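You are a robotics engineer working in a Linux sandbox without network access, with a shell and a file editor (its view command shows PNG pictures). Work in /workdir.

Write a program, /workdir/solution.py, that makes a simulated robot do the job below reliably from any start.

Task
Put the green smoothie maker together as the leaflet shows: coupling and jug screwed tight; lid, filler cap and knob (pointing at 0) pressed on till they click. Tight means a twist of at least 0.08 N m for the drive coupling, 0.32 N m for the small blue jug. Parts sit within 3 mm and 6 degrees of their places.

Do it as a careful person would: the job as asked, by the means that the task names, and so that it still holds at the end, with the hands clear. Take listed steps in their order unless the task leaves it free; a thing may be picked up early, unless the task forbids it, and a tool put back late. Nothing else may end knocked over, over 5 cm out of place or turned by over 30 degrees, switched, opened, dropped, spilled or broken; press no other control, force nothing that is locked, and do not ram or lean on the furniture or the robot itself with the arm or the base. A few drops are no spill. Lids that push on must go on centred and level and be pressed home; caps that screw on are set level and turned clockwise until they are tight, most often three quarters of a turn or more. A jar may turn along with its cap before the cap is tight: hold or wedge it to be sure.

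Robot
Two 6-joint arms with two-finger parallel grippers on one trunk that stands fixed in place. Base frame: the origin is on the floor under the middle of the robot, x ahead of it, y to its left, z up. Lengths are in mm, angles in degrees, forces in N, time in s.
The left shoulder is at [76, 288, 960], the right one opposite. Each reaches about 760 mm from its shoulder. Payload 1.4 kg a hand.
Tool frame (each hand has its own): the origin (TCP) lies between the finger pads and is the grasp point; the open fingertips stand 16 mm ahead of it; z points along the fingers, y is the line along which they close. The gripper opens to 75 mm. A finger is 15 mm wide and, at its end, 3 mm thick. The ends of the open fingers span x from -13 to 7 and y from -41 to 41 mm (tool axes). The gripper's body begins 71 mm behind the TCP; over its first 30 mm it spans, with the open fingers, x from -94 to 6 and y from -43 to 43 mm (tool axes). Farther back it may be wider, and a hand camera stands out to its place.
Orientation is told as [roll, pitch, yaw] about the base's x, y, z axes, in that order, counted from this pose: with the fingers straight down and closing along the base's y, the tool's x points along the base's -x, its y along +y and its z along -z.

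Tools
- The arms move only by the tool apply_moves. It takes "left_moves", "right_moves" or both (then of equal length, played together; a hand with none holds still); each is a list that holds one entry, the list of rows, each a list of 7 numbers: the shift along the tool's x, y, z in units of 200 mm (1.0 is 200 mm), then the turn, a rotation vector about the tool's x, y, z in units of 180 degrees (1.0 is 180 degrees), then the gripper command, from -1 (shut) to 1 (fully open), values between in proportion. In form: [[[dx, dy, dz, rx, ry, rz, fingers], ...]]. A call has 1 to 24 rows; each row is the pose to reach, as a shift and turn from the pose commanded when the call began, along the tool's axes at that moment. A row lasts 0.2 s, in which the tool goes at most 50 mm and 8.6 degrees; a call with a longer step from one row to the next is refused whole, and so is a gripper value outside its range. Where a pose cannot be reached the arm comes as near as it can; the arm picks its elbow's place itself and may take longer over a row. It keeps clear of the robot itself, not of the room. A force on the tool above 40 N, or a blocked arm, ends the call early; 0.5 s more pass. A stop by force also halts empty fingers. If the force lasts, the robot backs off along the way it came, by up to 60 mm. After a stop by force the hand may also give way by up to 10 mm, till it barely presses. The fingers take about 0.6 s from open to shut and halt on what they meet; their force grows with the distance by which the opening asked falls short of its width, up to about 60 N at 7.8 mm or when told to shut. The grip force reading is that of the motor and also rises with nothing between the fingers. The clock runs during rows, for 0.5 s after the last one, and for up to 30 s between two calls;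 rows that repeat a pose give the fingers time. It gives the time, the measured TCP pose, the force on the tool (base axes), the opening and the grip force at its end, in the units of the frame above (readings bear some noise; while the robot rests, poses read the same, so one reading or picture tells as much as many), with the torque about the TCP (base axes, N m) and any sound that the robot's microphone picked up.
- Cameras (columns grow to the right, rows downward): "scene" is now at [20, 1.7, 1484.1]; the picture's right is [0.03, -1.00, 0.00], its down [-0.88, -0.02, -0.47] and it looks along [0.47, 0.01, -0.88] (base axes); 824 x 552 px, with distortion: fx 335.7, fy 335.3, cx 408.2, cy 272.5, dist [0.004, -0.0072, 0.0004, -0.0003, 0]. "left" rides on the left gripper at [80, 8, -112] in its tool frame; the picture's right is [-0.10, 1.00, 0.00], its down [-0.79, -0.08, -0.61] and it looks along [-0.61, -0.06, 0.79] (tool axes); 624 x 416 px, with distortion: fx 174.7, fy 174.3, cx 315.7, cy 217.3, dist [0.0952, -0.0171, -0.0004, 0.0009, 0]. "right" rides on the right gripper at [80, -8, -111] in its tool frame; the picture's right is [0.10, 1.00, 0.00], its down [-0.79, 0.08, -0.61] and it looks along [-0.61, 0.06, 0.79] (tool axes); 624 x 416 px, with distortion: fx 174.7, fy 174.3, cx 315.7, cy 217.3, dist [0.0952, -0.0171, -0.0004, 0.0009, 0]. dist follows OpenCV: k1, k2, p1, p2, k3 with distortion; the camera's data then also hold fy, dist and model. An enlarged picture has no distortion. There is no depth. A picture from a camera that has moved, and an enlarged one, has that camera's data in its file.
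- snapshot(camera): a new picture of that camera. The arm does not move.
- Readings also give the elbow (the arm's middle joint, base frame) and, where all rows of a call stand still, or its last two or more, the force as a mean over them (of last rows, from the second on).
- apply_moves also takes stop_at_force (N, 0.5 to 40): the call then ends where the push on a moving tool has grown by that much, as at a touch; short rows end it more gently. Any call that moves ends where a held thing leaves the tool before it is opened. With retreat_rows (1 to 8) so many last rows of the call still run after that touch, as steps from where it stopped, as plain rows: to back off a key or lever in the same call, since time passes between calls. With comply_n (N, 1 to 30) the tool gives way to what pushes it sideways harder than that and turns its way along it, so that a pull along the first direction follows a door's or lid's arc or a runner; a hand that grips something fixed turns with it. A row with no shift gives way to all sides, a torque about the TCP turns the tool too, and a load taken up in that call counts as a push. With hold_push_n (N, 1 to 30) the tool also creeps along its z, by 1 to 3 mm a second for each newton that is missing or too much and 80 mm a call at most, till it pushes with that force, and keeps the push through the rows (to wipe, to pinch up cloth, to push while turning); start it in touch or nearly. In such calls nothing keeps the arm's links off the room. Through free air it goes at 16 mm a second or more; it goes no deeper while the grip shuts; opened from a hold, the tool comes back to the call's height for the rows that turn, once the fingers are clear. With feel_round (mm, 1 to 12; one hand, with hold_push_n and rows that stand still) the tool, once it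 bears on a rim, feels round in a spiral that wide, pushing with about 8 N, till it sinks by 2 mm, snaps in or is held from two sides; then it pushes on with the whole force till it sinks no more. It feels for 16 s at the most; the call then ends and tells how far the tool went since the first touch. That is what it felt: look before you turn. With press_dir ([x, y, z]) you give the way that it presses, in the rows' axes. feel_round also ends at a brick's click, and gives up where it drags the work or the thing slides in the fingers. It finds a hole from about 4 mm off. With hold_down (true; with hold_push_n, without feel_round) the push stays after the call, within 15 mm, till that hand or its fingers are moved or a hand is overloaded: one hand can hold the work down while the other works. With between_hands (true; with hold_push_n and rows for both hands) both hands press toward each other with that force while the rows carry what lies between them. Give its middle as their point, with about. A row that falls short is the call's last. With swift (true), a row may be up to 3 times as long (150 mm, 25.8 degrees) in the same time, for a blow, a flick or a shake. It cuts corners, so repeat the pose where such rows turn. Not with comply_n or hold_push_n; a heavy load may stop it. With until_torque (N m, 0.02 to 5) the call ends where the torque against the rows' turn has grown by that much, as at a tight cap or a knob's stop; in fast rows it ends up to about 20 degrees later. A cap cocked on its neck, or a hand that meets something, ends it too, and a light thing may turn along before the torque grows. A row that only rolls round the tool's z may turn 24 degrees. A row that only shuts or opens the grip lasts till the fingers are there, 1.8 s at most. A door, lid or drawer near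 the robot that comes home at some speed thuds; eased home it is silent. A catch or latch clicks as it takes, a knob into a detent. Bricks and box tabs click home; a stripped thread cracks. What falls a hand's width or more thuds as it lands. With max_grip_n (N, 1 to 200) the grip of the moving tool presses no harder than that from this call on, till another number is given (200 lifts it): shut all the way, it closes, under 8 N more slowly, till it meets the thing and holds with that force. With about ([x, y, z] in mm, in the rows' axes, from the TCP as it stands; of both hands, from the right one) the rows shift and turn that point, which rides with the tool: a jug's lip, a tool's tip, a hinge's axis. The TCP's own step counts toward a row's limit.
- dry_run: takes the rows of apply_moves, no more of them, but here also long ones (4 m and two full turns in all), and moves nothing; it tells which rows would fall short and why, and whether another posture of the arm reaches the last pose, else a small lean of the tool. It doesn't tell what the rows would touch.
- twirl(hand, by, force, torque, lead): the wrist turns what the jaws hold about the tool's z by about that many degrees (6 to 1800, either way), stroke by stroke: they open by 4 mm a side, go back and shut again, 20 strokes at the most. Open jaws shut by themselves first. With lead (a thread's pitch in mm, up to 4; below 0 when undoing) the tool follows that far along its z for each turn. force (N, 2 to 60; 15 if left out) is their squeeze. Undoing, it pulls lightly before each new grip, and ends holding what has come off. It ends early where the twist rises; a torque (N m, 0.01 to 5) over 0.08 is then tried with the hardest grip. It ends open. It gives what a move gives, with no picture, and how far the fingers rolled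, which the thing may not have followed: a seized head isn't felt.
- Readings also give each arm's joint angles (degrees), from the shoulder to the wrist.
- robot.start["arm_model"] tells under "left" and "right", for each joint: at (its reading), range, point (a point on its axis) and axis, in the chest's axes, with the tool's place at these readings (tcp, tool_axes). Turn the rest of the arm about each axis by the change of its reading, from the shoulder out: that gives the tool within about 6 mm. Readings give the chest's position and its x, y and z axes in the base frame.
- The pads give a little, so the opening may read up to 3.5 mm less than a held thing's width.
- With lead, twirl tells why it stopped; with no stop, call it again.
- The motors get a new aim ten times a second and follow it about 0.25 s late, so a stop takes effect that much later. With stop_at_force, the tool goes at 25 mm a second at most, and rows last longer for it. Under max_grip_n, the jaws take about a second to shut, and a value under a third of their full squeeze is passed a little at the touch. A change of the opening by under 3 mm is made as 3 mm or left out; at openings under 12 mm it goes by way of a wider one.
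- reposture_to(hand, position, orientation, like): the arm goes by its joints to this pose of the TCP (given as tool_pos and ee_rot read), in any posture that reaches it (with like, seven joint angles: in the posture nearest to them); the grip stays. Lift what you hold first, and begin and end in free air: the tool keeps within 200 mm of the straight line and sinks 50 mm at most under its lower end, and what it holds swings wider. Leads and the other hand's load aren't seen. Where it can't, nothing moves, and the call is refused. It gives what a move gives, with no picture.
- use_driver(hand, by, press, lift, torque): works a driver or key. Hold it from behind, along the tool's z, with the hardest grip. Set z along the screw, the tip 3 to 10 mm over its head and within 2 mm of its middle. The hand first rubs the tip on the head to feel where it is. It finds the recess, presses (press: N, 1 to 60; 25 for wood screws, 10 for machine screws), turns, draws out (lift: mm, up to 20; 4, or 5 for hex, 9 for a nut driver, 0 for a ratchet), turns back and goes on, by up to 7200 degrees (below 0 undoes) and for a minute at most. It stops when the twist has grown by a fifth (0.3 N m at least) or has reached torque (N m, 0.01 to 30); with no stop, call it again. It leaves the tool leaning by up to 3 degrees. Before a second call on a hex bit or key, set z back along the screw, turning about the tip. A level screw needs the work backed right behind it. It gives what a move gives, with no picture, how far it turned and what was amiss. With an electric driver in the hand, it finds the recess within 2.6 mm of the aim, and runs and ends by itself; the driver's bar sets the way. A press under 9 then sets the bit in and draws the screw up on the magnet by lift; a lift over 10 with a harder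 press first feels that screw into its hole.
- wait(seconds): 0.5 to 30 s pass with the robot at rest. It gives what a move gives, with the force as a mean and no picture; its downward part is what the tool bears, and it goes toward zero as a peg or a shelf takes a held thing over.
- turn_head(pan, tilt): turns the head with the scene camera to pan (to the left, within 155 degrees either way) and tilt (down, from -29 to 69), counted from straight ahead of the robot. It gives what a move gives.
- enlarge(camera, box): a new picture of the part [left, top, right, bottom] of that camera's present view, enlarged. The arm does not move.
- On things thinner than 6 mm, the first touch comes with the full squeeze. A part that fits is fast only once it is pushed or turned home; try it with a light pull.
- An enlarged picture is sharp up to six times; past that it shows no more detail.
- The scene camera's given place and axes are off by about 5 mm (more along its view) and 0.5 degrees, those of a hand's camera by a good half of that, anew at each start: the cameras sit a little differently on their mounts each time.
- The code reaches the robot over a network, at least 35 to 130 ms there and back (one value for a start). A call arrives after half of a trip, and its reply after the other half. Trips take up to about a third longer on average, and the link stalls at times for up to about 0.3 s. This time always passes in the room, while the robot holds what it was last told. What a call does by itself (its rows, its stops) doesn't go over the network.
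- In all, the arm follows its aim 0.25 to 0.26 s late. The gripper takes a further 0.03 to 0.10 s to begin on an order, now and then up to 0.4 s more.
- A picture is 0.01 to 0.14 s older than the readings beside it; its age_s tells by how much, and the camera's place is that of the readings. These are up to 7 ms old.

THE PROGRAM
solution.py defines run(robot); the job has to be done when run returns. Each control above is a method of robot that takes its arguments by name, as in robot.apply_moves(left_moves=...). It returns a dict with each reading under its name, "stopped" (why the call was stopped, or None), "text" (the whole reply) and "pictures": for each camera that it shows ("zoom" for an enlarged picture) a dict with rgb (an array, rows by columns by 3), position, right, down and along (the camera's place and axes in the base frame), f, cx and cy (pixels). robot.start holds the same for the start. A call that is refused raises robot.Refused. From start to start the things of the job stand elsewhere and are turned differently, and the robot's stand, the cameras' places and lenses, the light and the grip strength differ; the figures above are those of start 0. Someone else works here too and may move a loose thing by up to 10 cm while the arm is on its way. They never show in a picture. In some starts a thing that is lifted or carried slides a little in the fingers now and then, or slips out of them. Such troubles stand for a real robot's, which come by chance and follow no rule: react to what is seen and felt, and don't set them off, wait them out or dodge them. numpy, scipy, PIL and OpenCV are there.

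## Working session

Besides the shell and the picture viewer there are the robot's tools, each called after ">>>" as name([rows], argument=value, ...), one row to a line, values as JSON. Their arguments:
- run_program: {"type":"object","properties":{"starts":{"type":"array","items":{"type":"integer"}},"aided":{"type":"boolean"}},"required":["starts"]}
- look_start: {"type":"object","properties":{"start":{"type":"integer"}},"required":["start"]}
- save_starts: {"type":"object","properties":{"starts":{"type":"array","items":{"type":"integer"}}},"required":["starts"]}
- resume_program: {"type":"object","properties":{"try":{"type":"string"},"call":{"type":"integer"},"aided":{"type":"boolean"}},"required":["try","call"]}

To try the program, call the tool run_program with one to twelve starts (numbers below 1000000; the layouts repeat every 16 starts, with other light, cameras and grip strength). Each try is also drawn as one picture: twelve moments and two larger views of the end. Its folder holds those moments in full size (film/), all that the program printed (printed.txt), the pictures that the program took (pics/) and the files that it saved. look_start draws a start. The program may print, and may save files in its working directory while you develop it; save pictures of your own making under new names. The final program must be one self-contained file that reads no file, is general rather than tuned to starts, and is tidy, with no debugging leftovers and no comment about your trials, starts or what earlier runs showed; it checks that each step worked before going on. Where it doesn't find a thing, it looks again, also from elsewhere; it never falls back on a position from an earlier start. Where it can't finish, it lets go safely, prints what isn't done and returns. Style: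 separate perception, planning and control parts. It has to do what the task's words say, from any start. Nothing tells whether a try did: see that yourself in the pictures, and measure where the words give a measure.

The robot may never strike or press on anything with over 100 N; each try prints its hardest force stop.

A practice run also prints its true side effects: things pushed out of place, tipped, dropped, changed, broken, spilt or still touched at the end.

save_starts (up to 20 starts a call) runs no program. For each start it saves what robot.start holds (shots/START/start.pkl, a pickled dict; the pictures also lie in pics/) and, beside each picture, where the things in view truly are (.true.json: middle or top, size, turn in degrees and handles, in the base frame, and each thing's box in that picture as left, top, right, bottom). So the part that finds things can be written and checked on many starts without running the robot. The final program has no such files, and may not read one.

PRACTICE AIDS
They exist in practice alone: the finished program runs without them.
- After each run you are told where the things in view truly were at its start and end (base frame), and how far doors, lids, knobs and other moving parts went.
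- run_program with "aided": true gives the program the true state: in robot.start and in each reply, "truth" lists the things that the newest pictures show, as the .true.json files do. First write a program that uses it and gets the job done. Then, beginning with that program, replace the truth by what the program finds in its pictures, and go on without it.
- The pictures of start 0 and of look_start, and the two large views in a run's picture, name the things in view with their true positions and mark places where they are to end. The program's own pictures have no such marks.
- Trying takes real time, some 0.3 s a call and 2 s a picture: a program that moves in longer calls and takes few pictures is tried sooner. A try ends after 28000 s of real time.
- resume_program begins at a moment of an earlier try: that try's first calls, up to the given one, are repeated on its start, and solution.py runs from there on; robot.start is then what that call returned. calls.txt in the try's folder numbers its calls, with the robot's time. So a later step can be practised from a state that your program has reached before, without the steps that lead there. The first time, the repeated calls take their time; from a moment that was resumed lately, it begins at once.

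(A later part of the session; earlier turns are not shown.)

>>> run_program(starts=[144,146,147,159,145,148,149,150,151,154,155,156], aided=true)

```text
start 144: the program ran to its end; ended at 750 s after 605 calls; force stops 0; side effects: none; picture: runs/031_start144/film.png
truly, at the start (base frame, mm): green motor base middle [425.0, -21.0, 792.0], turned -56.0 degrees; jug foot middle [306.0, 281.0, 760.0], turned 83.0 degrees; sealing ring middle [352.0, 182.0, 754.0], turned -45.0 degrees; speed knob middle [183.0, 162.0, 753.0], turned -115.0 degrees; drive coupling middle [285.0, 115.0, 750.0], turned -45.0 degrees; small blue jug middle [730.0, -208.0, 819.0], turned 144.0 degrees; small black lid middle [569.0, -201.0, 759.0], turned -36.0 degrees; yellow filler cap middle [685.0, -318.0, 758.0], turned -36.0 degrees; baking tray middle [282.0, 197.0, 746.0], turned -45.0 degrees; leaflet middle [632.0, 345.0, 873.0], turned -34.0 degrees
truly, at the end (base frame, mm): green motor base middle [423.0, -20.0, 792.0], turned -58.0 degrees; jug foot middle [454.0, -1.0, 854.0], turned 121.0 degrees; sealing ring middle [455.0, 1.0, 860.0], turned -55.0 degrees; speed knob middle [373.0, -51.0, 783.0], turned -59.0 degrees; drive coupling middle [453.0, -1.0, 838.0], turned -47.0 degrees; small blue jug middle [730.0, -208.0, 819.0], turned 144.0 degrees; small black lid middle [569.0, -201.0, 759.0], turned -36.0 degrees; yellow filler cap middle [685.0, -318.0, 758.0], turned -36.0 degrees; baking tray middle [282.0, 197.0, 746.0], turned -45.0 degrees; leaflet middle [632.0, 345.0, 873.0], turned -34.0 degrees
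foot: the foot is not where it was
ring: the ring does not sit right
ring: the ring has slipped
ring: the ring has slipped
ring: the ring is not where it was
ring: the ring and its seat are not both within reach
ring: the ring and its seat are not both within reach
ring: the ring and its seat are not both within reach
ring: the ring and its seat are not both within reach
Not done: ring, jug, lid, cap

start 146: the program ran to its end; ended at 791 s after 703 calls; force stops 0; side effects: none; picture: runs/031_start146/film.png
truly, at the start (base frame, mm): green motor base middle [458.0, 6.0, 792.0], turned 139.0 degrees; jug foot middle [295.0, 265.0, 760.0], turned 131.0 degrees; sealing ring middle [351.0, 162.0, 754.0], turned -42.0 degrees; speed knob middle [210.0, 117.0, 753.0], turned -124.0 degrees; drive coupling middle [287.0, 92.0, 750.0], turned -42.0 degrees; small blue jug middle [703.0, -198.0, 819.0], turned 136.0 degrees; small black lid middle [544.0, -168.0, 759.0], turned -44.0 degrees; yellow filler cap middle [643.0, -300.0, 758.0], turned -44.0 degrees; baking tray middle [280.0, 173.0, 746.0], turned -42.0 degrees; leaflet middle [554.0, 343.0, 873.0], turned -60.0 degrees
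truly, at the end (base frame, mm): green motor base middle [458.0, 7.0, 792.0], turned 137.0 degrees; jug foot middle [433.0, -19.0, 848.0], turned 136.0 degrees; sealing ring middle [433.0, -19.0, 854.0], turned -56.0 degrees; speed knob middle [498.0, 49.0, 783.0], turned 138.0 degrees; drive coupling middle [434.0, -19.0, 838.0], turned -30.0 degrees; small blue jug middle [444.0, 0.0, 931.0], turned -121.0 degrees; small black lid middle [433.0, -19.0, 1011.0], turned -10.0 degrees; yellow filler cap middle [433.0, -19.0, 1032.0], turned -9.0 degrees; baking tray middle [280.0, 173.0, 746.0], turned -42.0 degrees; leaflet middle [554.0, 343.0, 873.0], turned -60.0 degrees
knob: the knob is not where it was
The smoothie maker is put together.

start 147: the program ran to its end; ended at 880 s after 742 calls; force stops 0; side effects: none; picture: runs/031_start147/film.png
truly, at the start (base frame, mm): green motor base middle [411.0, -28.0, 792.0], turned 132.0 degrees; jug foot middle [279.0, 299.0, 760.0], turned 128.0 degrees; sealing ring middle [355.0, 177.0, 754.0], turned -43.0 degrees; speed knob middle [220.0, 129.0, 753.0], turned -93.0 degrees; drive coupling middle [290.0, 108.0, 750.0], turned -43.0 degrees; small blue jug middle [730.0, -171.0, 819.0], turned 140.0 degrees; small black lid middle [569.0, -155.0, 759.0], turned -40.0 degrees; yellow filler cap middle [679.0, -278.0, 758.0], turned -40.0 degrees; baking tray middle [284.0, 190.0, 746.0], turned -43.0 degrees; leaflet middle [562.0, 325.0, 873.0], turned -47.0 degrees
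truly, at the end (base frame, mm): green motor base middle [411.0, -28.0, 792.0], turned 132.0 degrees; jug foot middle [383.0, -51.0, 848.0], turned 131.0 degrees; sealing ring middle [383.0, -51.0, 854.0], turned -70.0 degrees; speed knob middle [455.0, 11.0, 783.0], turned 133.0 degrees; drive coupling middle [384.0, -51.0, 838.0], turned -39.0 degrees; small blue jug middle [372.0, -33.0, 931.0], turned -58.0 degrees; small black lid middle [383.0, -51.0, 1011.0], turned -20.0 degrees; yellow filler cap middle [383.0, -51.0, 1033.0], turned -4.0 degrees; baking tray middle [284.0, 190.0, 746.0], turned -43.0 degrees; leaflet middle [562.0, 325.0, 873.0], turned -47.0 degrees
jug: the jug and its seat are not both within reach
The smoothie maker is put together.

start 159: the program ran to its end; ended at 872 s after 773 calls; force stops 0; side effects: none; picture: runs/031_start159/film.png
truly, at the start (base frame, mm): green motor base middle [418.0, -31.0, 792.0], turned -59.0 degrees; jug foot middle [290.0, 300.0, 760.0], turned 149.0 degrees; sealing ring middle [352.0, 182.0, 754.0], turned -45.0 degrees; speed knob middle [231.0, 175.0, 753.0], turned -96.0 degrees; drive coupling middle [285.0, 115.0, 750.0], turned -45.0 degrees; small blue jug middle [765.0, -201.0, 819.0], turned 116.0 degrees; small black lid middle [625.0, -120.0, 759.0], turned -64.0 degrees; baking tray middle [281.0, 197.0, 746.0], turned -45.0 degrees; leaflet middle [525.0, 404.0, 873.0], turned -45.0 degrees
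truly, at the end (base frame, mm): green motor base middle [466.0, -8.0, 792.0], turned -61.0 degrees; jug foot middle [497.0, 11.0, 848.0], turned 119.0 degrees; sealing ring middle [496.0, 11.0, 854.0], turned -62.0 degrees; speed knob middle [415.0, -36.0, 783.0], turned -59.0 degrees; drive coupling middle [497.0, 10.0, 838.0], turned -37.0 degrees; small blue jug middle [487.0, 30.0, 931.0], turned -62.0 degrees; small black lid middle [497.0, 11.0, 1011.0], turned -45.0 degrees; yellow filler cap middle [497.0, 11.0, 1032.0], turned -29.0 degrees; leaflet middle [525.0, 404.0, 873.0], turned -45.0 degrees; baking tray middle [282.0, 197.0, 746.0], turned -45.0 degrees
knob: the base is not where it was
The smoothie maker is put together.

start 145: the program ran to its end; ended at 671 s after 581 calls; force stops 0; side effects: none; picture: runs/031_start145/film.png
truly, at the start (base frame, mm): green motor base middle [609.0, -7.0, 792.0], turned -86.0 degrees; jug foot middle [592.0, 282.0, 760.0], turned 75.0 degrees; sealing ring middle [575.0, 179.0, 754.0], turned -87.0 degrees; speed knob middle [454.0, 260.0, 753.0], turned -32.0 degrees; drive coupling middle [480.0, 173.0, 750.0], turned -87.0 degrees; small blue jug middle [614.0, -336.0, 819.0], turned 96.0 degrees; small black lid middle [510.0, -213.0, 759.0], turned -84.0 degrees; yellow filler cap middle [503.0, -378.0, 758.0], turned -84.0 degrees; baking tray middle [531.0, 236.0, 746.0], turned -87.0 degrees; baking tray middle [563.0, -285.0, 746.0], turned -84.0 degrees
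truly, at the end (base frame, mm): green motor base middle [477.0, -1.0, 792.0], turned -87.0 degrees; jug foot middle [512.0, 1.0, 848.0], turned 92.0 degrees; sealing ring middle [512.0, 2.0, 854.0], turned -105.0 degrees; speed knob middle [419.0, -4.0, 783.0], turned -87.0 degrees; drive coupling middle [512.0, 1.0, 839.0], turned -178.0 degrees; small blue jug middle [528.0, 16.0, 931.0], turned -138.0 degrees; small black lid middle [512.0, 1.0, 1011.0], turned -59.0 degrees; yellow filler cap middle [512.0, 1.0, 1033.0], turned -39.0 degrees; baking tray middle [531.0, 236.0, 746.0], turned -87.0 degrees; baking tray middle [563.0, -285.0, 746.0], turned -84.0 degrees
The smoothie maker is put together.

start 148: the program ran to its end; ended at 936 s after 821 calls; force stops 0; side effects: none; picture: runs/031_start148/film.png
truly, at the start (base frame, mm): green motor base middle [499.0, -116.0, 792.0], turned -96.0 degrees; jug foot middle [518.0, 157.0, 760.0], turned 171.0 degrees; sealing ring middle [546.0, 71.0, 754.0], turned -88.0 degrees; speed knob middle [444.0, 247.0, 753.0], turned -107.0 degrees; drive coupling middle [451.0, 67.0, 750.0], turned -88.0 degrees; small blue jug middle [601.0, -466.0, 819.0], turned 95.0 degrees; small black lid middle [499.0, -340.0, 759.0], turned -85.0 degrees; yellow filler cap middle [489.0, -505.0, 758.0], turned -85.0 degrees; baking tray middle [504.0, 129.0, 746.0], turned -88.0 degrees; baking tray middle [551.0, -414.0, 746.0], turned -85.0 degrees
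truly, at the end (base frame, mm): green motor base middle [485.0, -146.0, 792.0], turned -100.0 degrees; jug foot middle [519.0, -153.0, 848.0], turned 81.0 degrees; sealing ring middle [520.0, -153.0, 854.0], turned -95.0 degrees; speed knob middle [427.0, -136.0, 783.0], turned -99.0 degrees; drive coupling middle [520.0, -152.0, 838.0], turned -104.0 degrees; small blue jug middle [531.0, -135.0, 931.0], turned -124.0 degrees; small black lid middle [519.0, -153.0, 1011.0], turned -58.0 degrees; yellow filler cap middle [519.0, -153.0, 1033.0], turned -41.0 degrees; baking tray middle [551.0, -414.0, 746.0], turned -85.0 degrees
knob: the base is not where it was
coupling: stopped in row 3 (left hand): the held thing left the tool
The smoothie maker is put together.

start 149: the program ran to its end; ended at 1015 s after 953 calls; force stops 0; side effects: none; picture: runs/031_start149/film.png
truly, at the start (base frame, mm): green motor base middle [481.0, -99.0, 792.0], turned -88.0 degrees; jug foot middle [617.0, 226.0, 760.0], turned 60.0 degrees; sealing ring middle [578.0, 80.0, 754.0], turned -90.0 degrees; speed knob middle [512.0, 155.0, 753.0], turned 109.0 degrees; drive coupling middle [483.0, 80.0, 750.0], turned -90.0 degrees; small blue jug middle [564.0, -461.0, 819.0], turned 92.0 degrees; small black lid middle [470.0, -330.0, 759.0], turned -88.0 degrees; yellow filler cap middle [450.0, -494.0, 758.0], turned -88.0 degrees; baking tray middle [517.0, -406.0, 746.0], turned -88.0 degrees
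truly, at the end (base frame, mm): green motor base middle [476.0, -96.0, 792.0], turned -80.0 degrees; jug foot middle [510.0, -88.0, 848.0], turned 100.0 degrees; sealing ring middle [511.0, -88.0, 854.0], turned -103.0 degrees; speed knob middle [419.0, -106.0, 783.0], turned -79.0 degrees; small blue jug middle [564.0, -461.0, 819.0], turned 92.0 degrees; small black lid middle [470.0, -330.0, 759.0], turned -88.0 degrees; yellow filler cap middle [450.0, -494.0, 758.0], turned -88.0 degrees; baking tray middle [517.0, -406.0, 746.0], turned -88.0 degrees
knob: the knob does not go in
ring: the ring does not sit right
ring: the ring is not where it was
ring: the fingers do not get down to the ring
ring: the ring is not where it was
ring: the ring can't be found
ring: the ring can't be found
ring: the ring can't be found
ring: the ring can't be found
Not done: ring, jug, lid, cap

start 150: the program ran to its end; ended at 818 s after 730 calls; force stops 0; side effects: none; picture: runs/031_start150/film.png
truly, at the start (base frame, mm): green motor base middle [512.0, -16.0, 792.0], turned -74.0 degrees; jug foot middle [569.0, 348.0, 760.0], turned 132.0 degrees; sealing ring middle [528.0, 180.0, 754.0], turned -90.0 degrees; speed knob middle [423.0, 336.0, 753.0], turned 1.0 degrees; drive coupling middle [433.0, 180.0, 750.0], turned -90.0 degrees; small blue jug middle [498.0, -355.0, 819.0], turned 90.0 degrees; small black lid middle [408.0, -221.0, 759.0], turned -90.0 degrees; yellow filler cap middle [383.0, -384.0, 758.0], turned -90.0 degrees; baking tray middle [488.0, 240.0, 746.0], turned -90.0 degrees; baking tray middle [453.0, -299.0, 746.0], turned -90.0 degrees
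truly, at the end (base frame, mm): green motor base middle [437.0, -20.0, 792.0], turned -82.0 degrees; jug foot middle [472.0, -14.0, 848.0], turned 98.0 degrees; sealing ring middle [471.0, -14.0, 854.0], turned -112.0 degrees; speed knob middle [379.0, -28.0, 783.0], turned -82.0 degrees; small blue jug middle [489.0, -1.0, 931.0], turned -144.0 degrees; small black lid middle [472.0, -14.0, 1011.0], turned -70.0 degrees; yellow filler cap middle [472.0, -14.0, 1032.0], turned -40.0 degrees; baking tray middle [453.0, -299.0, 746.0], turned -90.0 degrees; baking tray middle [491.0, 240.0, 746.0], turned -90.0 degrees
ring: the ring has slipped
The smoothie maker is put together.

start 151: the program ran to its end; ended at 1316 s after 1109 calls; force stops 0; side effects: none; picture: runs/031_start151/film.png
truly, at the start (base frame, mm): green motor base middle [528.0, -18.0, 792.0], turned -97.0 degrees; jug foot middle [542.0, 311.0, 760.0], turned 28.0 degrees; sealing ring middle [574.0, 174.0, 754.0], turned -88.0 degrees; speed knob middle [438.0, 225.0, 753.0], turned 137.0 degrees; drive coupling middle [479.0, 171.0, 750.0], turned -88.0 degrees; small blue jug middle [570.0, -326.0, 819.0], turned 91.0 degrees; small black lid middle [477.0, -194.0, 759.0], turned -89.0 degrees; yellow filler cap middle [455.0, -357.0, 758.0], turned -89.0 degrees; baking tray middle [524.0, -271.0, 746.0], turned -89.0 degrees; baking tray middle [533.0, 232.0, 746.0], turned -88.0 degrees
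truly, at the end (base frame, mm): green motor base middle [483.0, -3.0, 792.0], turned -100.0 degrees; jug foot middle [519.0, -8.0, 848.0], turned 81.0 degrees; sealing ring middle [519.0, -7.0, 854.0], turned -39.0 degrees; speed knob middle [425.0, 7.0, 783.0], turned -100.0 degrees; drive coupling middle [518.0, -9.0, 838.0], turned -32.0 degrees; small blue jug middle [536.0, 5.0, 931.0], turned -142.0 degrees; small black lid middle [519.0, -8.0, 1011.0], turned -69.0 degrees; yellow filler cap middle [519.0, -8.0, 1033.0], turned -48.0 degrees; baking tray middle [480.0, 207.0, 746.0], turned -21.0 degrees; baking tray middle [524.0, -271.0, 746.0], turned -89.0 degrees
knob: the fingers do not get down to the knob
knob: the fingers do not get down to the knob
knob: the fingers do not get down to the knob
knob: the fingers do not get down to the knob
knob: the fingers do not get down to the knob
foot: the foot is not where it was
jug: the fingers do not get down to the jug
cap: stopped in row 2 (right hand): the arm was blocked (hand on something outside)
cap: the fingers do not get down to the cap
cap: stopped in row 2 (right hand): the arm was blocked
cap: stopped in row 2 (right hand): the arm was blocked
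cap: stopped in row 2 (right hand): the arm was blocked
cap: stopped in row 2 (right hand): the arm was blocked
cap: stopped in row 2 (right hand): the arm was blocked
cap: stopped in row 2 (right hand): the arm was blocked
Not done: cap

start 154: the program ran to its end; ended at 703 s after 615 calls; force stops 0; side effects: none; picture: runs/031_start154/film.png
truly, at the start (base frame, mm): green motor base middle [505.0, -4.0, 792.0], turned -85.0 degrees; jug foot middle [559.0, 310.0, 760.0], turned -172.0 degrees; sealing ring middle [528.0, 180.0, 754.0], turned -90.0 degrees; speed knob middle [421.0, 314.0, 753.0], turned -131.0 degrees; drive coupling middle [433.0, 180.0, 750.0], turned -90.0 degrees; small blue jug middle [568.0, -336.0, 819.0], turned 93.0 degrees; small black lid middle [472.0, -205.0, 759.0], turned -87.0 degrees; yellow filler cap middle [454.0, -369.0, 758.0], turned -87.0 degrees; baking tray middle [520.0, -281.0, 746.0], turned -87.0 degrees; baking tray middle [488.0, 240.0, 746.0], turned -90.0 degrees
truly, at the end (base frame, mm): green motor base middle [455.0, 13.0, 792.0], turned -86.0 degrees; jug foot middle [490.0, 17.0, 848.0], turned 94.0 degrees; sealing ring middle [491.0, 16.0, 854.0], turned -95.0 degrees; speed knob middle [397.0, 9.0, 783.0], turned -86.0 degrees; drive coupling middle [490.0, 16.0, 838.0], turned -104.0 degrees; small blue jug middle [505.0, 32.0, 931.0], turned -135.0 degrees; small black lid middle [490.0, 17.0, 1011.0], turned -67.0 degrees; yellow filler cap middle [490.0, 17.0, 1033.0], turned -42.0 degrees; baking tray middle [520.0, -281.0, 746.0], turned -87.0 degrees; baking tray middle [490.0, 240.0, 746.0], turned -90.0 degrees
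knob: the base is not where it was
The smoothie maker is put together.

start 155: the program ran to its end; ended at 421 s after 427 calls; force stops 0; side effects: none; picture: runs/031_start155/film.png
truly, at the start (base frame, mm): green motor base middle [492.0, -121.0, 792.0], turned -82.0 degrees; jug foot middle [568.0, 185.0, 760.0], turned 5.0 degrees; sealing ring middle [560.0, 82.0, 754.0], turned -88.0 degrees; speed knob middle [431.0, 264.0, 753.0], turned 93.0 degrees; drive coupling middle [465.0, 79.0, 750.0], turned -88.0 degrees; small blue jug middle [552.0, -441.0, 819.0], turned 83.0 degrees; small black lid middle [478.0, -297.0, 759.0], turned -97.0 degrees; yellow filler cap middle [434.0, -456.0, 758.0], turned -97.0 degrees; baking tray middle [514.0, -380.0, 746.0], turned -97.0 degrees; baking tray middle [518.0, 141.0, 746.0], turned -88.0 degrees
truly, at the end (base frame, mm): green motor base middle [478.0, -92.0, 792.0], turned -87.0 degrees; jug foot middle [625.0, 122.0, 760.0], turned 8.0 degrees; sealing ring middle [606.0, 57.0, 754.0], turned -97.0 degrees; speed knob middle [410.0, 265.0, 756.0], turned 101.0 degrees; drive coupling middle [516.0, 55.0, 750.0], turned -88.0 degrees; small blue jug middle [552.0, -441.0, 819.0], turned 83.0 degrees; small black lid middle [478.0, -297.0, 759.0], turned -97.0 degrees; yellow filler cap middle [434.0, -456.0, 758.0], turned -97.0 degrees; baking tray middle [514.0, -380.0, 746.0], turned -97.0 degrees
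knob: the fingers do not get down to the knob
knob: the seat of the knob is out of reach
knob: the knob is not where it was
knob: the knob can't be found
knob: the knob can't be found
knob: the knob can't be found
knob: the knob can't be found
knob: the knob can't be found
Not done: knob, coupling, foot, ring, jug, lid, cap

start 156: the program ran to its end; ended at 928 s after 756 calls; force stops 0; side effects: none; picture: runs/031_start156/film.png
truly, at the start (base frame, mm): green motor base middle [524.0, 15.0, 792.0], turned -92.0 degrees; jug foot middle [542.0, 353.0, 760.0], turned -120.0 degrees; sealing ring middle [525.0, 216.0, 754.0], turned -83.0 degrees; speed knob middle [421.0, 276.0, 753.0], turned 172.0 degrees; drive coupling middle [431.0, 204.0, 750.0], turned -83.0 degrees; small blue jug middle [561.0, -284.0, 819.0], turned 98.0 degrees; small black lid middle [453.0, -163.0, 759.0], turned -82.0 degrees; yellow filler cap middle [451.0, -328.0, 758.0], turned -82.0 degrees; baking tray middle [509.0, -234.0, 746.0], turned -82.0 degrees; baking tray middle [478.0, 270.0, 746.0], turned -83.0 degrees
truly, at the end (base frame, mm): green motor base middle [431.0, 7.0, 792.0], turned -92.0 degrees; jug foot middle [466.0, 4.0, 848.0], turned -92.0 degrees; sealing ring middle [466.0, 4.0, 854.0], turned -116.0 degrees; speed knob middle [373.0, 9.0, 783.0], turned -91.0 degrees; small blue jug middle [483.0, 17.0, 931.0], turned -142.0 degrees; small black lid middle [466.0, 4.0, 1011.0], turned -67.0 degrees; yellow filler cap middle [466.0, 4.0, 1032.0], turned -41.0 degrees; baking tray middle [478.0, 270.0, 746.0], turned -83.0 degrees; baking tray middle [509.0, -234.0, 746.0], turned -82.0 degrees
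knob: the base is not where it was
ring: the ring has slipped
cap: stopped in row 2 (right hand): the arm was blocked (hand on something outside)
The smoothie maker is put together.
```

```bash
cd /workdir; cat lg.sh; for s in 144 149; do echo == $s; awk '/DONE foot/{f=1} f' runs/031_start$s/log.txt | grep -v "^find\|^line" | cut -c1-210 | head -75; done
```

```text
#!/bin/bash
# lg.sh run pattern [width] : log from first match on
awk "/$2/{f=1} f" runs/$1/log.txt | sed -e 's/np.float64//g; s/np.int64//g; s/array//g; s/  */ /g; s/\[ /[/g; s/apply l rows/L/; s/apply r rows/R/' | cut -c1-${3:-170}
== 144
DONE foot
plan ring 1.5305966545166738 (np.int64(-20), np.int64(10), -1) 42.46771065664791
  #417 t477.7 apply  l rows 24 p[346.  155.1 806.4] F[ 0.  -0.2  1.2] T[0.05, 0.04, 0.02] w20.0/0 
  #418 t478.5 apply  l rows 1 p[345.8 155.3 806.1] F[-0.2  0.   0.1] T[-0.02, 0.03, 0.02] w20.0/0 
look ring [350.9 181.  753.1] yaw -0.0 tilt 0.3 q 0.85 315 moved [-9.  -1.4  2.1] true ring [352. 182. 752.] yaw -45.0 tilt 0
  #420 t479.6 apply  l rows 1 p[338.7 151.5 781.8] F[0.4 0.3 0.7] T[-0.02, 0.01, -0.04] w20.0/0 
look ring [350.5 180.7 753.4] yaw -0.0 tilt 0.2 q 0.86 276 moved [-0.4 -0.3  0.3] true ring [352. 182. 752.] yaw -45.0 tilt 0
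  #422 t480.7 apply  l rows 2 p[337.9 151.3 773. ] F[0.4 1.6 0.5] T[0.0, 0.05, 0.01] w20.0/0 
  #423 t481.5 apply  l rows 1 p[340.2 150.6 771.4] F[-0.2  0.5  1.1] T[0.01, -0.02, 0.01] w20.0/0 
  #424 t482.3 apply  l rows 1 p[340.4 150.9 771. ] F[-1.   0.6  2.7] T[0.03, 0.02, 0.02] w20.0/0 
  #425 t483.0 apply  l rows 1 p[340.1 150.2 770.8] F[-2.5  0.5  5.5] T[0.01, 0.03, 0.02] w20.0/0 
  #426 t483.8 apply  l rows 1 p[340.7 150.9 770.4] F[-3.2  2.3  6.9] T[-0.02, 0.06, 0.0] w20.0/0 
  #427 t484.6 apply  l rows 1 p[340.6 150.5 770.2] F[-1.6  1.6  9.3] T[0.0, 0.07, -0.02] w20.0/0 
  #428 t485.3 apply  l rows 1 p[340.8 151.  771.4] F[-0.6  0.6  2.1] T[-0.01, 0.01, -0.01] w20.0/0 
reach ring [-0.2  1.2  2.4]
  #429 t486.9 apply {'max_grip_n': 15} l rows 1 p[340.7 150.4 771.2] F[-1.   1.   0.2] T[-0.02, 0.01, 0.01] w6.4/47 
look ring [350.7 180.7 754.1] yaw -0.0 tilt 0.3 q 0.84 254 moved [ 0.2 -0.   0.7] true ring [353. 182. 752.] yaw -46.0 tilt 0
  #431 t488.3 apply  l rows 3 p[342.7 150.5 796.8] F[-0.2  0.2 -0.8] T[0.01, -0.02, 0.01] w6.4/48 
held ring [353.2 181.8 779.2] yaw 0.3 tilt 0.4 q 0.85 254 moved [ 0. -0. -0.] true ring [354. 182. 777.] yaw -46.0 tilt 0
  #433 t493.9 apply  l rows 24 p[436.2 -23.6 916.8] F[-3.8  2.6 -1.5] T[-0.02, -0.01, 0.03] w6.0/47 
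  #434 t494.8 apply  l rows 2 p[436.3 -31.4 917.9] F[-2.1  1.  -1.5] T[0.0, 0.0, 0.04] w6.0/47 
look base [457.6  -6.9 740.5] yaw -148.1 tilt 0.3 q 0.94 293 moved [ 0.3 -2.   0.2] true base [453.1  -1.2 740. ] yaw -148.0 tilt 0
held ring [456.9  -5.8 893. ] yaw -15.2 tilt 10.1 q 0.80 253 moved [-0.4  0.3  0.1] true ring [453.  -1. 885.] yaw -61.0 tilt 10
  #437 t496.4 apply  l rows 2 p[437.4 -28.2 898.7] F[ 3.5 -2.7  1. ] T[-0.01, -0.01, 0.02] w6.0/47 
look base [458.1  -6.9 742.3] yaw -148.0 tilt 0.4 q 0.91 274 moved [0.5 0.  1.8] true base [453.1  -1.2 740. ] yaw -148.0 tilt 0
gauge ring est [-1.9  1.6 15. ] yaw -0.2 tilt 1.1 | true [-1.   0.  13.6]  yaw -61.0 tilt 10
  #439 t497.4 apply  l rows 1 p[437.8 -31.6 901.4] F[ 0.4 -0.6 -0.4] T[0.02, 0.05, 0.0] w6.0/47 
  #440 t498.4 apply  l rows 1 p[440.7 -32.7 904.1] F[-2.5  3.2 -0.9] T[-0.01, -0.03, -0.01] w6.0/48 
  #441 t499.1 apply  l rows 1 p[437.6 -31.8 899. ] F[ 1.  -1.7  1.1] T[0.01, 0.05, -0.02] w6.0/47 
  #442 t499.9 apply  l rows 1 p[439.2 -30.6 899.1] F[ 1.7 -0.7  0. ] T[0.05, 0.02, 0.01] w6.0/47 
  #443 t500.7 apply  l rows 1 p[439.3 -31.6 899.6] F[-2.7  1.7 -1.5] T[0.0, 0.02, 0.01] w6.0/47 
  #444 t501.9 apply  l rows 3 p[440.2 -30.9 892.1] F[-0.1 -0.3  1.9] T[0.01, -0.03, 0.0] w6.0/47 
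held ring [458.4  -6.8 867.3] yaw -15.0 tilt 9.9 q 0.81 252 moved [0.1 0.  0.1] true ring [455.  -2. 860.] yaw -61.0 tilt 10
look base [457.1  -6.6 740.3] yaw -148.2 tilt 0.3 q 0.90 252 moved [-1.1  0.3 -2. ] true base [453.1  -1.2 740. ] yaw -148.0 tilt 0
gauge ring est [ 1.4 -0.8 10.3] yaw -0.1 tilt 1.2 | true [ 2.  -2.   8.6]  yaw -61.0 tilt 10
  #447 t503.4 apply  l rows 2 p[440.9 -30.  896. ] F[ 0.4  0.6 -0.3] T[0.02, 0.04, -0.01] w6.0/47 
look base [457.5  -6.1 740.6] yaw -148.1 tilt 0.2 q 0.92 271 moved [0.4 0.5 0.4] true base [453.1  -1.2 740. ] yaw -148.0 tilt 0
gauge ring est [ 2.1  0.3 14. ] yaw -0.0 tilt 1.5 | true [ 2.  -1.  11.6] ] yaw -61.0 tilt 9
  #449 t504.9 apply  l rows 3 p[440.7 -30.5 890.3] F[ 0.1 -0.9  0.7] T[0.05, -0.04, 0.0] w6.0/47 
  #450 t505.9 apply  l rows 2 p[440.  -30.9 889. ] F[-3.5  1.7  1.3] T[0.09, -0.11, 0.0] w6.0/48 
  #451 t506.6 apply  l rows 1 p[439.5 -31.4 888.5] F[-4.1  2.4  2.3] T[0.11, -0.14, 0.02] w6.0/47 
  #452 t507.4 apply  l rows 1 p[440.1 -31.  884.2] F[ 1.8 -0.7  3.6] T[0.12, -0.04, 0.01] w6.4/48 
  #453 t508.2 apply  l rows 1 p[440.1 -30.5 884.6] F[0.1 0.3 2.2] T[0.03, -0.06, 0.01] w6.4/48 
  #454 t509.2 apply  l rows 1 p[439.8 -30.5 884.6] F[0.9 0.  1.8] T[0.01, 0.04, -0.01] w14.0/0 
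  #455 t510.4 apply  l rows 3 p[445.4 -23.4 884.5] F[-1.6  0.4  0. ] T[0.01, 0.01, 0.0] w14.0/0 
  #456 t511.4 apply  l rows 2 p[446.  -23.8 905.1] F[-3.   2.3 -1.2] T[-0.02, 0.03, -0.02] w14.0/0 
  #457 t515.4 apply  l rows 17 p[393.3  32.4 907.3] F[ 1.2 -1.2 -0.5] T[0.0, 0.02, 0.0] w75.2/0 
look base [456.4  -3.6 740.7] yaw -147.9 tilt 0.1 q 0.93 279 moved [-1.1  2.5  0. ] true base [453.1  -1.2 740. ] yaw -148.0 tilt 0
look ring [456.7  -5.  858. ] yaw -14.6 tilt 10.3 q 0.74 200 moved [ 0.3 -2.2  5.8] true ring [453.  -2. 850.] yaw -57.0 tilt 10
examine ring [ 2.  -0.9  5.8] yaw 42.7 tilt 10.6 ring [453.  -2. 850.] yaw -57.0 tilt 10 base [453.1  -1.2 740. ] yaw -148.0 tilt 0
  #460 t519.3 apply  l rows 12 p[372.8  -8.9 907.4] F[0.8 0.6 0.1] T[-0.01, 0.0, -0.04] w75.2/0 
look base [455.4  -3.7 740.1] yaw -147.9 tilt 0.3 q 0.87 242 moved [-1.  -0.1 -0.6] true base [453.1  -1.2 740. ] yaw -148.0 tilt 0
look ring [456.5  -4.9 857.7] yaw -14.7 tilt 10.1 q 0.78 197 moved [ 0.4 -2.   6.1] true ring [453.  -2. 850.] yaw -57.0 tilt 10
examine ring [ 1.8 -0.9  6.1] yaw 42.6 tilt 10.8 ring [453.  -2. 850.] yaw -57.0 tilt 10 base [453.1  -1.2 740. ] yaw -148.0 tilt 0
TROUBLE ring the ring does not sit right
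  #463 t525.3 apply  l rows 22 p[ 226.7  443.4 1000.5] F[ 1.  -0.6  0.6] T[0.05, -0.03, 0.0] w75.2/0 
  #464 t526.3 turn_ {'pan': 0, 'tilt': 57} 
plan ring 1.5026503878518662 (np.int64(-20), np.int64(10), -1) 37.46336019614452
  #471 t537.7 apply  l rows 24 p[430.9 -37.2 916.8] F[0.4 1.2 0.1] T[-0.01, 0.02, 0.03] w20.8/0 
look ring [457.   -6.1 857.2] yaw -14.8 tilt 11.3 q 0.70 228 moved [ 0.5 -1.2 -0.5] true ring [453.  -2. 850.] yaw -57.0 tilt 10
  #473 t539.2 apply  l rows 1 p[436.7 -40.5 891.1] F[ 1.1 -0.9  0.3] T[0.02, 0.05, 0.05] w20.8/0 
look ring [457.5  -5.3 856.7] yaw -14.9 tilt 10.9 q 0.71 179 moved [ 0.5  0.8 -0.5] true ring [453.  -2. 850.] yaw -57.0 tilt 10
  #475 t540.8 apply  l rows 2 p[438.6 -36.9 881.6] F[ 0.1 -0.7  0.1] T[0.03, 0.0, -0.01] w20.8/0 
  #476 t541.6 apply  l rows 1 p[438.8 -37.6 878.2] F[-1.8  1.6 -0.8] T[0.01, 0.03, 0.0] w20.8/0 
  #477 t542.4 apply  l rows 1 p[439.3 -37.7 878.8] F[-1.   1.  -0.2] T[0.01, 0.0, -0.07] w20.8/0 
reach ring [ 0.3 -0.9  1. ]
  #478 t547.9 apply {'max_grip_n': 15} l rows 1 p[439.3 -38.2 878.9] F[-0.1  0.1  1. ] T[0.03, 0.0, 0.01] w10.4/13 
look ring [459.3  -4.  850.6] yaw -14.8 tilt 1.1 q 0.99 76 moved [ 1.8  1.3 -6.1] true ring [453.  -1. 852.] yaw -56.0 tilt 0
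  #480 t549.7 apply  l rows 3 p[438.6 -37.3 898.9] F[-0.1  0.  -0.5] T[-0.02, -0.04, -0.02] w10.0/12 
held ring [458.1  -3.3 870.6] yaw -14.7 tilt 1.1 q 0.53 259 moved [-0.5 -0.1  0.2] true ring [452.   0. 870.] yaw -56.0 tilt 1
held ring [456.6  -3.6 873.7] yaw -14.8 tilt 6.3 q 0.51 260 moved [-2.  -0.4  3.2] true ring [452.   0. 870.] yaw -56.0 tilt 1
TROUBLE ring the ring has slipped
  #483 t552.8 apply  l rows 4 p[437.6 -36.9 912.7] F[-0.3  0.9 -1.9] T[-0.02, 0.03, -0.02] w10.0/12 
  #484 t553.9 apply  l rows 3 p[438.6 -37.  896.4] F[ 1.7 -1.9  0.8] T[-0.02, 0.02, 0.02] w10.0/13 
  #485 t555.1 apply  l rows 3 p[439.4 -38.2 885.4] F[ 0.3  0.  -0.8] T[-0.02, 0.02, 0.0] w10.0/12 
== 149
DONE foot
plan ring 0.7871687775431244 (np.int64(-20), np.int64(40), 1) -124.32658677995774
  #683 t712.5 apply  l rows 16 p[589.8 120.5 791.2] F[ 0.  -0.1  1.3] T[0.03, 0.0, 0.0] w20.2/0 
look ring [575.9  78.2 749.1] yaw 0.0 tilt 0.1 q 0.83 330 moved [-13.3  -5.8  -1.9] true ring [578.  80. 752.] yaw -90.0 tilt 0
plan ring 0.7871713830255032 (np.int64(-25), np.int64(40), 1) -119.32760200643312
  #685 t715.5 apply  l rows 2 p[574.6 114.  780.4] F[ 3.6 -2.  -1.3] T[0.0, -0.01, 0.0] w20.2/0 
  #687 t716.5 apply  l rows 1 p[575.1 113.6 781.9] F[ 2.  -1.1  0.1] T[0.03, 0.01, 0.0] w20.2/0 
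look ring [576.4  78.2 749.2] yaw 0.0 tilt 0.3 q 0.83 329 moved [0.4 0.  0.1] true ring [578.  80. 752.] yaw -90.0 tilt 0
  #689 t717.8 apply  l rows 1 p[591.4 105.7 768.7] F[-2.4  1.  -0.2] T[-0.02, -0.01, 0.03] w20.2/0 
look ring [576.3  77.9 748.5] yaw 0.0 tilt 0.2 q 0.78 321 moved [-0.1 -0.3 -0.7] true ring [578.  80. 752.] yaw -90.0 tilt 0
  #691 t719.0 apply  l rows 2 p[590.4 107.9 757.2] F[ 0.7 -0.2  0.8] T[-0.02, 0.0, 0.03] w20.2/0 
  #692 t719.9 apply  l rows 1 p[591.8 107.2 757.8] F[-0.5  0.1  0.4] T[0.03, 0.06, -0.03] w20.2/0 
  #693 t720.7 apply  l rows 1 p[591.3 106.5 757.1] F[-1.6  1.3  2.7] T[-0.03, 0.04, -0.04] w20.2/0 
  #694 t721.5 apply  l rows 1 p[591.9 108.1 757.3] F[ 0.5 -0.2  2.3] T[-0.03, 0.04, -0.01] w20.2/0 
  #695 t722.3 apply  l rows 1 p[591.4 107.4 756.5] F[-4.5  2.2  3.6] T[-0.06, -0.01, -0.02] w20.2/0 
  #696 t723.1 apply  l rows 1 p[591.4 107.4 756.9] F[-2.5  1.1  3.5] T[-0.03, 0.05, 0.01] w20.2/0 
  #697 t723.9 apply  l rows 1 p[592.9 106.7 758.1] F[-1.3 -0.3  0.7] T[0.01, 0.0, 0.02] w20.2/0 
reach ring [ 2.7 -0.9  3.9]
  #698 t725.5 apply {'max_grip_n': 15} l rows 1 p[592.8 106.5 757.9] F[-1.9  1.2  1.1] T[-0.02, -0.02, 0.0] w5.0/20 
look ring [579.5  76.7 749.8] yaw 0.0 tilt 3.0 q 0.80 266 moved [ 3.3 -1.2  1.3] true ring [581.  79. 751.] yaw -82.0 tilt 3
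  #700 t727.0 apply  l rows 3 p[593.2 106.5 779.2] F[-1.4  0.6  0. ] T[0.0, -0.02, -0.01] w5.0/20 
held ring [580.7  76.2 771.3] yaw 0.0 tilt 2.9 q 0.81 264 moved [ 0. -0. -0.] true ring [582.  78. 772.] yaw -82.0 tilt 3
  #702 t731.2 apply  l rows 16 p[532.4 -63.2 892. ] F[ 1.4 -1.3  1.2] T[-0.01, -0.02, -0.03] w5.0/20 
  #704 t732.1 apply  l rows 1 p[535.1 -66.8 895.7] F[ 2.  -2.5  0.9] T[-0.02, 0.01, 0.0] w5.0/19 
look base [509.  -87.8 729.7] yaw -170.4 tilt 1.6 q 0.92 253 moved [ -3.    5.7 -10.3] true base [511.  -89.8 740. ] yaw -170.0 tilt 0
  #707 t733.5 apply  l rows 1 p[534.  -65.7 893.2] F[ 2.  -1.8  0.6] T[0.01, 0.02, -0.04] w5.0/19 
held ring [510.6 -92.4 875.5] yaw -20.2 tilt 10.5 q 0.77 264 moved [ 0.   0.  -0.1] true ring [503. -84. 865.] yaw -102.0 tilt 11
  #709 t735.4 apply  l rows 2 p[537.5 -61.8 894.8] F[-3.3  2.9  0. ] T[0.0, 0.01, -0.03] w5.0/17 
look base [518.5 -98.  736.8] yaw -168.6 tilt 1.5 q 0.47 142 moved [  9.5 -10.3   7.1] true base [511.  -89.8 740. ] yaw -170.0 tilt 0
  #711 t737.6 apply  l rows 3 p[538.8 -63.  898.1] F[-3.2  2.1 -1. ] T[-0.04, -0.03, 0.01] w5.0/17 
look base [513.5 -95.  741. ] yaw -170.2 tilt 1.3 q 0.79 217 moved [ 4.5 -7.3 11.4] true base [511.  -89.8 740. ] yaw -170.0 tilt 0
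gauge ring est [-2.5  2.9 22.8] yaw -0.1 tilt 1.8 | true [ 0.   2.  24.6]  yaw -100.0 tilt 7
  #713 t739.9 apply  l rows 1 p[544.  -68.  888.7] F[ 3.2 -2.2 -0.2] T[0.04, -0.01, 0.03] w5.0/17 
  #714 t740.7 apply  l rows 1 p[542.1 -67.  898. ] F[ 1.  -1.8  0.1] T[-0.02, 0.0, -0.04] w5.0/17 
  #715 t741.5 apply  l rows 1 p[540.4 -65.2 887.9] F[-1.6  0.1  0.1] T[0.01, -0.01, -0.02] w5.0/18 
  #716 t742.3 apply  l rows 1 p[542.6 -67.4 891. ] F[ 3.5 -2.5  1.2] T[0.04, -0.01, 0.04] w5.0/18 
  #717 t743.1 apply  l rows 1 p[539.  -64.1 887.4] F[-2.7  2.   1. ] T[0.02, 0.06, -0.03] w5.0/17 
  #718 t744.0 apply  l rows 1 p[542.6 -67.3 892.1] F[ 3.  -2.1 -0.4] T[0.01, 0.01, 0.0] w5.0/18 
  #719 t745.0 apply  l rows 1 p[541.5 -66.1 892.2] F[ 1.8 -2.   0.4] T[0.02, 0.0, 0.0] w5.0/17 
  #720 t745.8 apply  l rows 1 p[543.5 -68.5 893. ] F[-1.8  1.1 -1.1] T[-0.01, -0.02, -0.01] w5.0/18 
  #721 t746.6 apply  l rows 1 p[540.1 -65.6 892.8] F[-1.1  0.1  0.1] T[0.01, 0.01, 0.01] w5.0/18 
  #722 t747.6 apply  l rows 1 p[543.1 -68.5 894.9] F[ 3.2 -4.   0.3] T[0.0, 0.02, 0.02] w5.0/18 
  #723 t748.4 apply  l rows 1 p[540.3 -66.3 893.6] F[ 0.6 -1.7  0.8] T[0.03, 0.02, 0.03] w5.0/18 
  #724 t749.5 apply  l rows 1 p[542.3 -68.6 890. ] F[ 2.1 -1.8  0.8] T[0.01, 0.04, 0.03] w5.0/18 
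  #725 t750.8 apply  l rows 3 p[538.1 -65.5 874.6] F[-0.4 -2.   0.7] T[0.02, 0.03, 0.01] w5.0/17 
  #727 t751.7 apply  l rows 1 p[541.5 -68.2 878. ] F[ 2.3 -1.4  0. ] T[0.0, 0.04, -0.02] w5.0/18 
held ring [517.1 -97.1 863.6] yaw -19.4 tilt 6.4 q 0.83 193 moved [-0.  -0.6  2.4] true ring [514. -91. 858.] yaw -102.0 tilt 7
look base [514.7 -96.1 741.2] yaw -170.5 tilt 0.2 q 0.94 230 moved [ 1.2 -1.   0.1] true base [511.  -89.8 740. ] yaw -170.0 tilt 0
gauge ring est [ 1.1 -2.   5. ] yaw 0.1 tilt 9.3 | true [ 3.  -1.   6.6]  yaw -102.0 tilt 7
  #730 t753.9 apply  l rows 2 p[542.1 -70.7 875.7] F[-0.4  0.7  0.5] T[-0.01, 0.02, 0.03] w5.0/18 
look base [516.  -98.1 741.4] yaw -170.6 tilt 0.2 q 0.93 198 moved [ 1.4 -2.1  0.2] true base [511.  -89.8 740. ] yaw -170.0 tilt 0
gauge ring est [ 1.1 -2.8  2.9] yaw 0.0 tilt 9.3 | true [2.  0.  2.6]  yaw -102.0 tilt 9
  #732 t755.0 apply  l rows 1 p[538.5 -66.7 866.9] F[ 2.1 -1.1  1. ] T[-0.01, 0.04, -0.01] w5.0/18 
  #733 t756.0 apply  l rows 1 p[545.5 -72.4 877.1] F[ 0.9 -1.1  2.5] T[0.02, 0.01, 0.02] w14.0/0 
  #734 t757.2 apply  l rows 3 p[538.5 -79.  881.2] F[-2.8  1.9 -0.3] T[0.0, 0.01, -0.05] w14.0/0 
  #735 t758.2 apply  l rows 2 p[534.  -74.8 886.8] F[-0.1  0.4 -0.6] T[-0.07, -0.01, -0.03] w14.0/0 
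  #736 t760.9 apply  l rows 9 p[468.4 -31.7 896.7] F[-2.7  1.5 -1.2] T[0.06, 0.0, -0.05] w74.9/0 
look base [ 516.9 -100.5  748.1] yaw -170.6 tilt 1.0 q 0.83 261 moved [ 0.9 -2.4  6.7] true base [511.  -89.8 740. ] yaw -170.0 tilt 0
  #739 t763.1 apply  l rows 1 p[471.3 -34.2 901.2] F[-2.4  2.3 -1.2] T[0.02, 0.0, -0.01] w74.9/0 
look ring [514.4 -98.  856.6] yaw -19.5 tilt 8.9 q 1.00 94 moved [-1.9  0.7 -3.7] true ring [512. -91. 851.] yaw -105.0 tilt 10
examine ring [ 1.1  1.8 -3.6] yaw -118.8 tilt 8.3 ring [512. -91. 851.] yaw -105.0 tilt 10 base [511.  -89.8 740. ] yaw -170.0 tilt 0
  #741 t766.5 apply  l rows 11 p[444.8 -78.6 904.3] F[-1.3  1.6 -0.2] T[-0.04, 0.01, 0.01] w74.9/0 
look base [510.5 -92.5 740.3] yaw -170.8 tilt 0.3 q 0.91 232 moved [-6.5  8.  -7.7] true base [511.  -89.8 740. ] yaw -170.0 tilt 0
look ring [511.5 -93.8 857.9] yaw -20.3 tilt 10.4 q 0.81 182 moved [ 1.1 -1.8  5.3] true ring [512. -91. 851.] yaw -105.0 tilt 10
examine ring [-2.  -0.8  5.3] yaw -119.3 tilt 10.4 ring [512. -91. 851.] yaw -105.0 tilt 10 base [511.  -89.8 740. ] yaw -170.0 tilt 0
TROUBLE ring the ring does not sit right
  #744 t773.1 apply  l rows 24 p[296.4 397.5 995.3] F[ 0.4 -0.3  0. ] T[0.06, -0.02, 0.01] w74.9/0 
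  #745 t774.5 apply  l rows 4 p[227.7 416.6 998.8] F[1.1 0.4 0.5] T[0.02, -0.04, -0.01] w74.9/0 
  #746 t775.6 turn_ {'pan': 0, 'tilt': 57} 
plan ring 1.517268981866896 (np.int64(45), np.int64(15), -1) -130.67416960739985
  #753 t786.6 apply  r rows 20 p[ 517.3 -112.6  915.9] F[-1.9 -0.6  0.2] T[0.01, -0.02, 0.05] w20.2/0 
look ring [514.  -88.9 856.6] yaw -18.8 tilt 10.2 q 0.62 252 moved [ 2.6  4.8 -1.2] true ring [512. -91. 851.] yaw -105.0 tilt 10
  #755 t788.4 apply  r rows 1 p[ 523.2 -108.6  886.7] F[-3.  -1.7 -0.7] T[0.02, 0.0, -0.01] w20.2/0 
look ring [513.3 -88.6 856.9] yaw -18.1 tilt 10.3 q 0.63 212 moved [-0.8  0.4  0.3] true ring [512. -91. 851.] yaw -105.0 tilt 10
  #757 t790.2 apply  r rows 2 p[ 525.9 -105.1  885. ] F[1.6 0.6 1. ] T[-0.02, 0.02, 0.0] w20.2/0 
```

```bash
cd /workdir && ls runs/031_start149 && sed -n 700,716p runs/031_start149/calls.txt | cut -c1-250; cat src/f_kin.py
```

```text
calls.txt
dbg
film
film.png
log.txt
pics
printed.txt
solution.py
700 727.0 s apply_moves
701 727.0 s enlarge
702 731.2 s apply_moves
703 731.3 s enlarge
704 732.1 s apply_moves
705 732.2 s enlarge
706 732.7 s enlarge
707 733.5 s apply_moves
708 733.6 s enlarge
709 735.4 s apply_moves
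710 735.5 s enlarge
711 737.6 s apply_moves
712 737.7 s enlarge
713 739.9 s apply_moves
714 740.7 s apply_moves
715 741.5 s apply_moves
716 742.3 s apply_moves


# =============================================================================
# Geometry of the arms
# =============================================================================

SWING, SHOULDER, ELBOW, PITCH, YAW, ROLL = range(6)
JOINT_LOW = np.array([-140.0, -88, 28, -88, -88, -118])
JOINT_HIGH = np.array([140.0, 118, 175, 88, 88, 118])
UPPER_ARM, FOREARM, FOREARM_BEND = 264.0, np.hypot(245, 60), np.arctan2(60, 245)
WRIST, HAND, TCP_OFFSET = 74.0, 166.3, 44.0


def tool_axes(yaw, lean):
    """The tool with its closing line level, leaning so that the fingers point toward yaw."""
    return rot_z(yaw) @ rot([0, -lean, 0]) @ TOOL_DOWN


class Linkage:
    """One arm's joints: swing, shoulder, elbow, wrist pitch, wrist yaw and roll."""

    def __init__(self, side):
        self.root = np.array([60.0, 300.0 * side, 960.0])

    def chain(self, joints):
        """The tool's pose, and a point and the axis of each joint."""
        swing, shoulder, elbow, pitch, yaw, roll = np.radians(joints)
        out = np.array([np.cos(swing), np.sin(swing), 0])
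        side = np.array([-np.sin(swing), np.cos(swing), 0])
        fore = shoulder + elbow - FOREARM_BEND
        dip = shoulder + elbow + pitch - np.pi / 2
        ahead = np.cos(dip) * out - np.sin(dip) * UP
        under = -np.sin(dip) * out - np.cos(dip) * UP
        at_shoulder = self.root + 20 * out
        at_elbow = at_shoulder + UPPER_ARM * (np.sin(shoulder) * out + np.cos(shoulder) * UP)
        at_pitch = at_elbow + FOREARM * (np.sin(fore) * out + np.cos(fore) * UP)
        at_yaw = at_pitch + WRIST * ahead
        z = np.cos(yaw) * ahead + np.sin(yaw) * side
        level = np.cos(yaw) * side - np.sin(yaw) * ahead
        x, y = np.cos(roll) * under + np.sin(roll) * level, np.cos(roll) * level - np.sin(roll) * under
        pose = Pose(at_yaw + HAND * z + TCP_OFFSET * x, np.array([x, y, z]).T)
        points = np.array([self.root, at_shoulder, at_elbow, at_pitch, at_yaw, at_yaw])
        return pose, points, np.array([UP, side, side, side, -under, z])

    def forward(self, joints):
        return self.chain(joints)[0]

    def jacobian(self, joints, point):
        """Shift of a point in the hand (mm) and turn of the hand, for a radian of each joint."""
        _, points, axes = self.chain(joints)
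        return np.vstack([np.cross(axes, point - points).T, axes.T])

    def inverse(self, pose, least_elbow=0.0):
        """The joint angles for a pose; out of reach, the arm is stretched toward it as far as the elbow may."""
        x, z = pose.R[:, 0], pose.R[:, 2]
        wrist = pose.p - HAND * z - TCP_OFFSET * x - self.root
        swing = np.arctan2(wrist[1], wrist[0])
        out = np.array([np.cos(swing), np.sin(swing), 0])
        side = np.array([-np.sin(swing), np.cos(swing), 0])
        yaw = np.arcsin(np.clip(z @ side, -1, 1))
        dip = np.arctan2(-z[2], z @ out)
        r, h = wrist @ out - 20 - WRIST * np.cos(dip), wrist[2] + WRIST * np.sin(dip)
        bend = np.arccos(np.clip((r * r + h * h - UPPER_ARM ** 2 - FOREARM ** 2) / (2 * UPPER_ARM * FOREARM), -1, 1))
        bend = max(bend, np.radians(least_elbow) - FOREARM_BEND)
        shoulder = np.arctan2(r, h) - np.arctan2(FOREARM * np.sin(bend), UPPER_ARM + FOREARM * np.cos(bend))
        elbow = bend + FOREARM_BEND
        ahead = np.cos(dip) * out - np.sin(dip) * UP
        under = -np.sin(dip) * out - np.cos(dip) * UP
        roll = np.arctan2(x @ (np.cos(yaw) * side - np.sin(yaw) * ahead), x @ under)
        return np.degrees([swing, shoulder, elbow, dip - shoulder - elbow + np.pi / 2, yaw, roll])
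```

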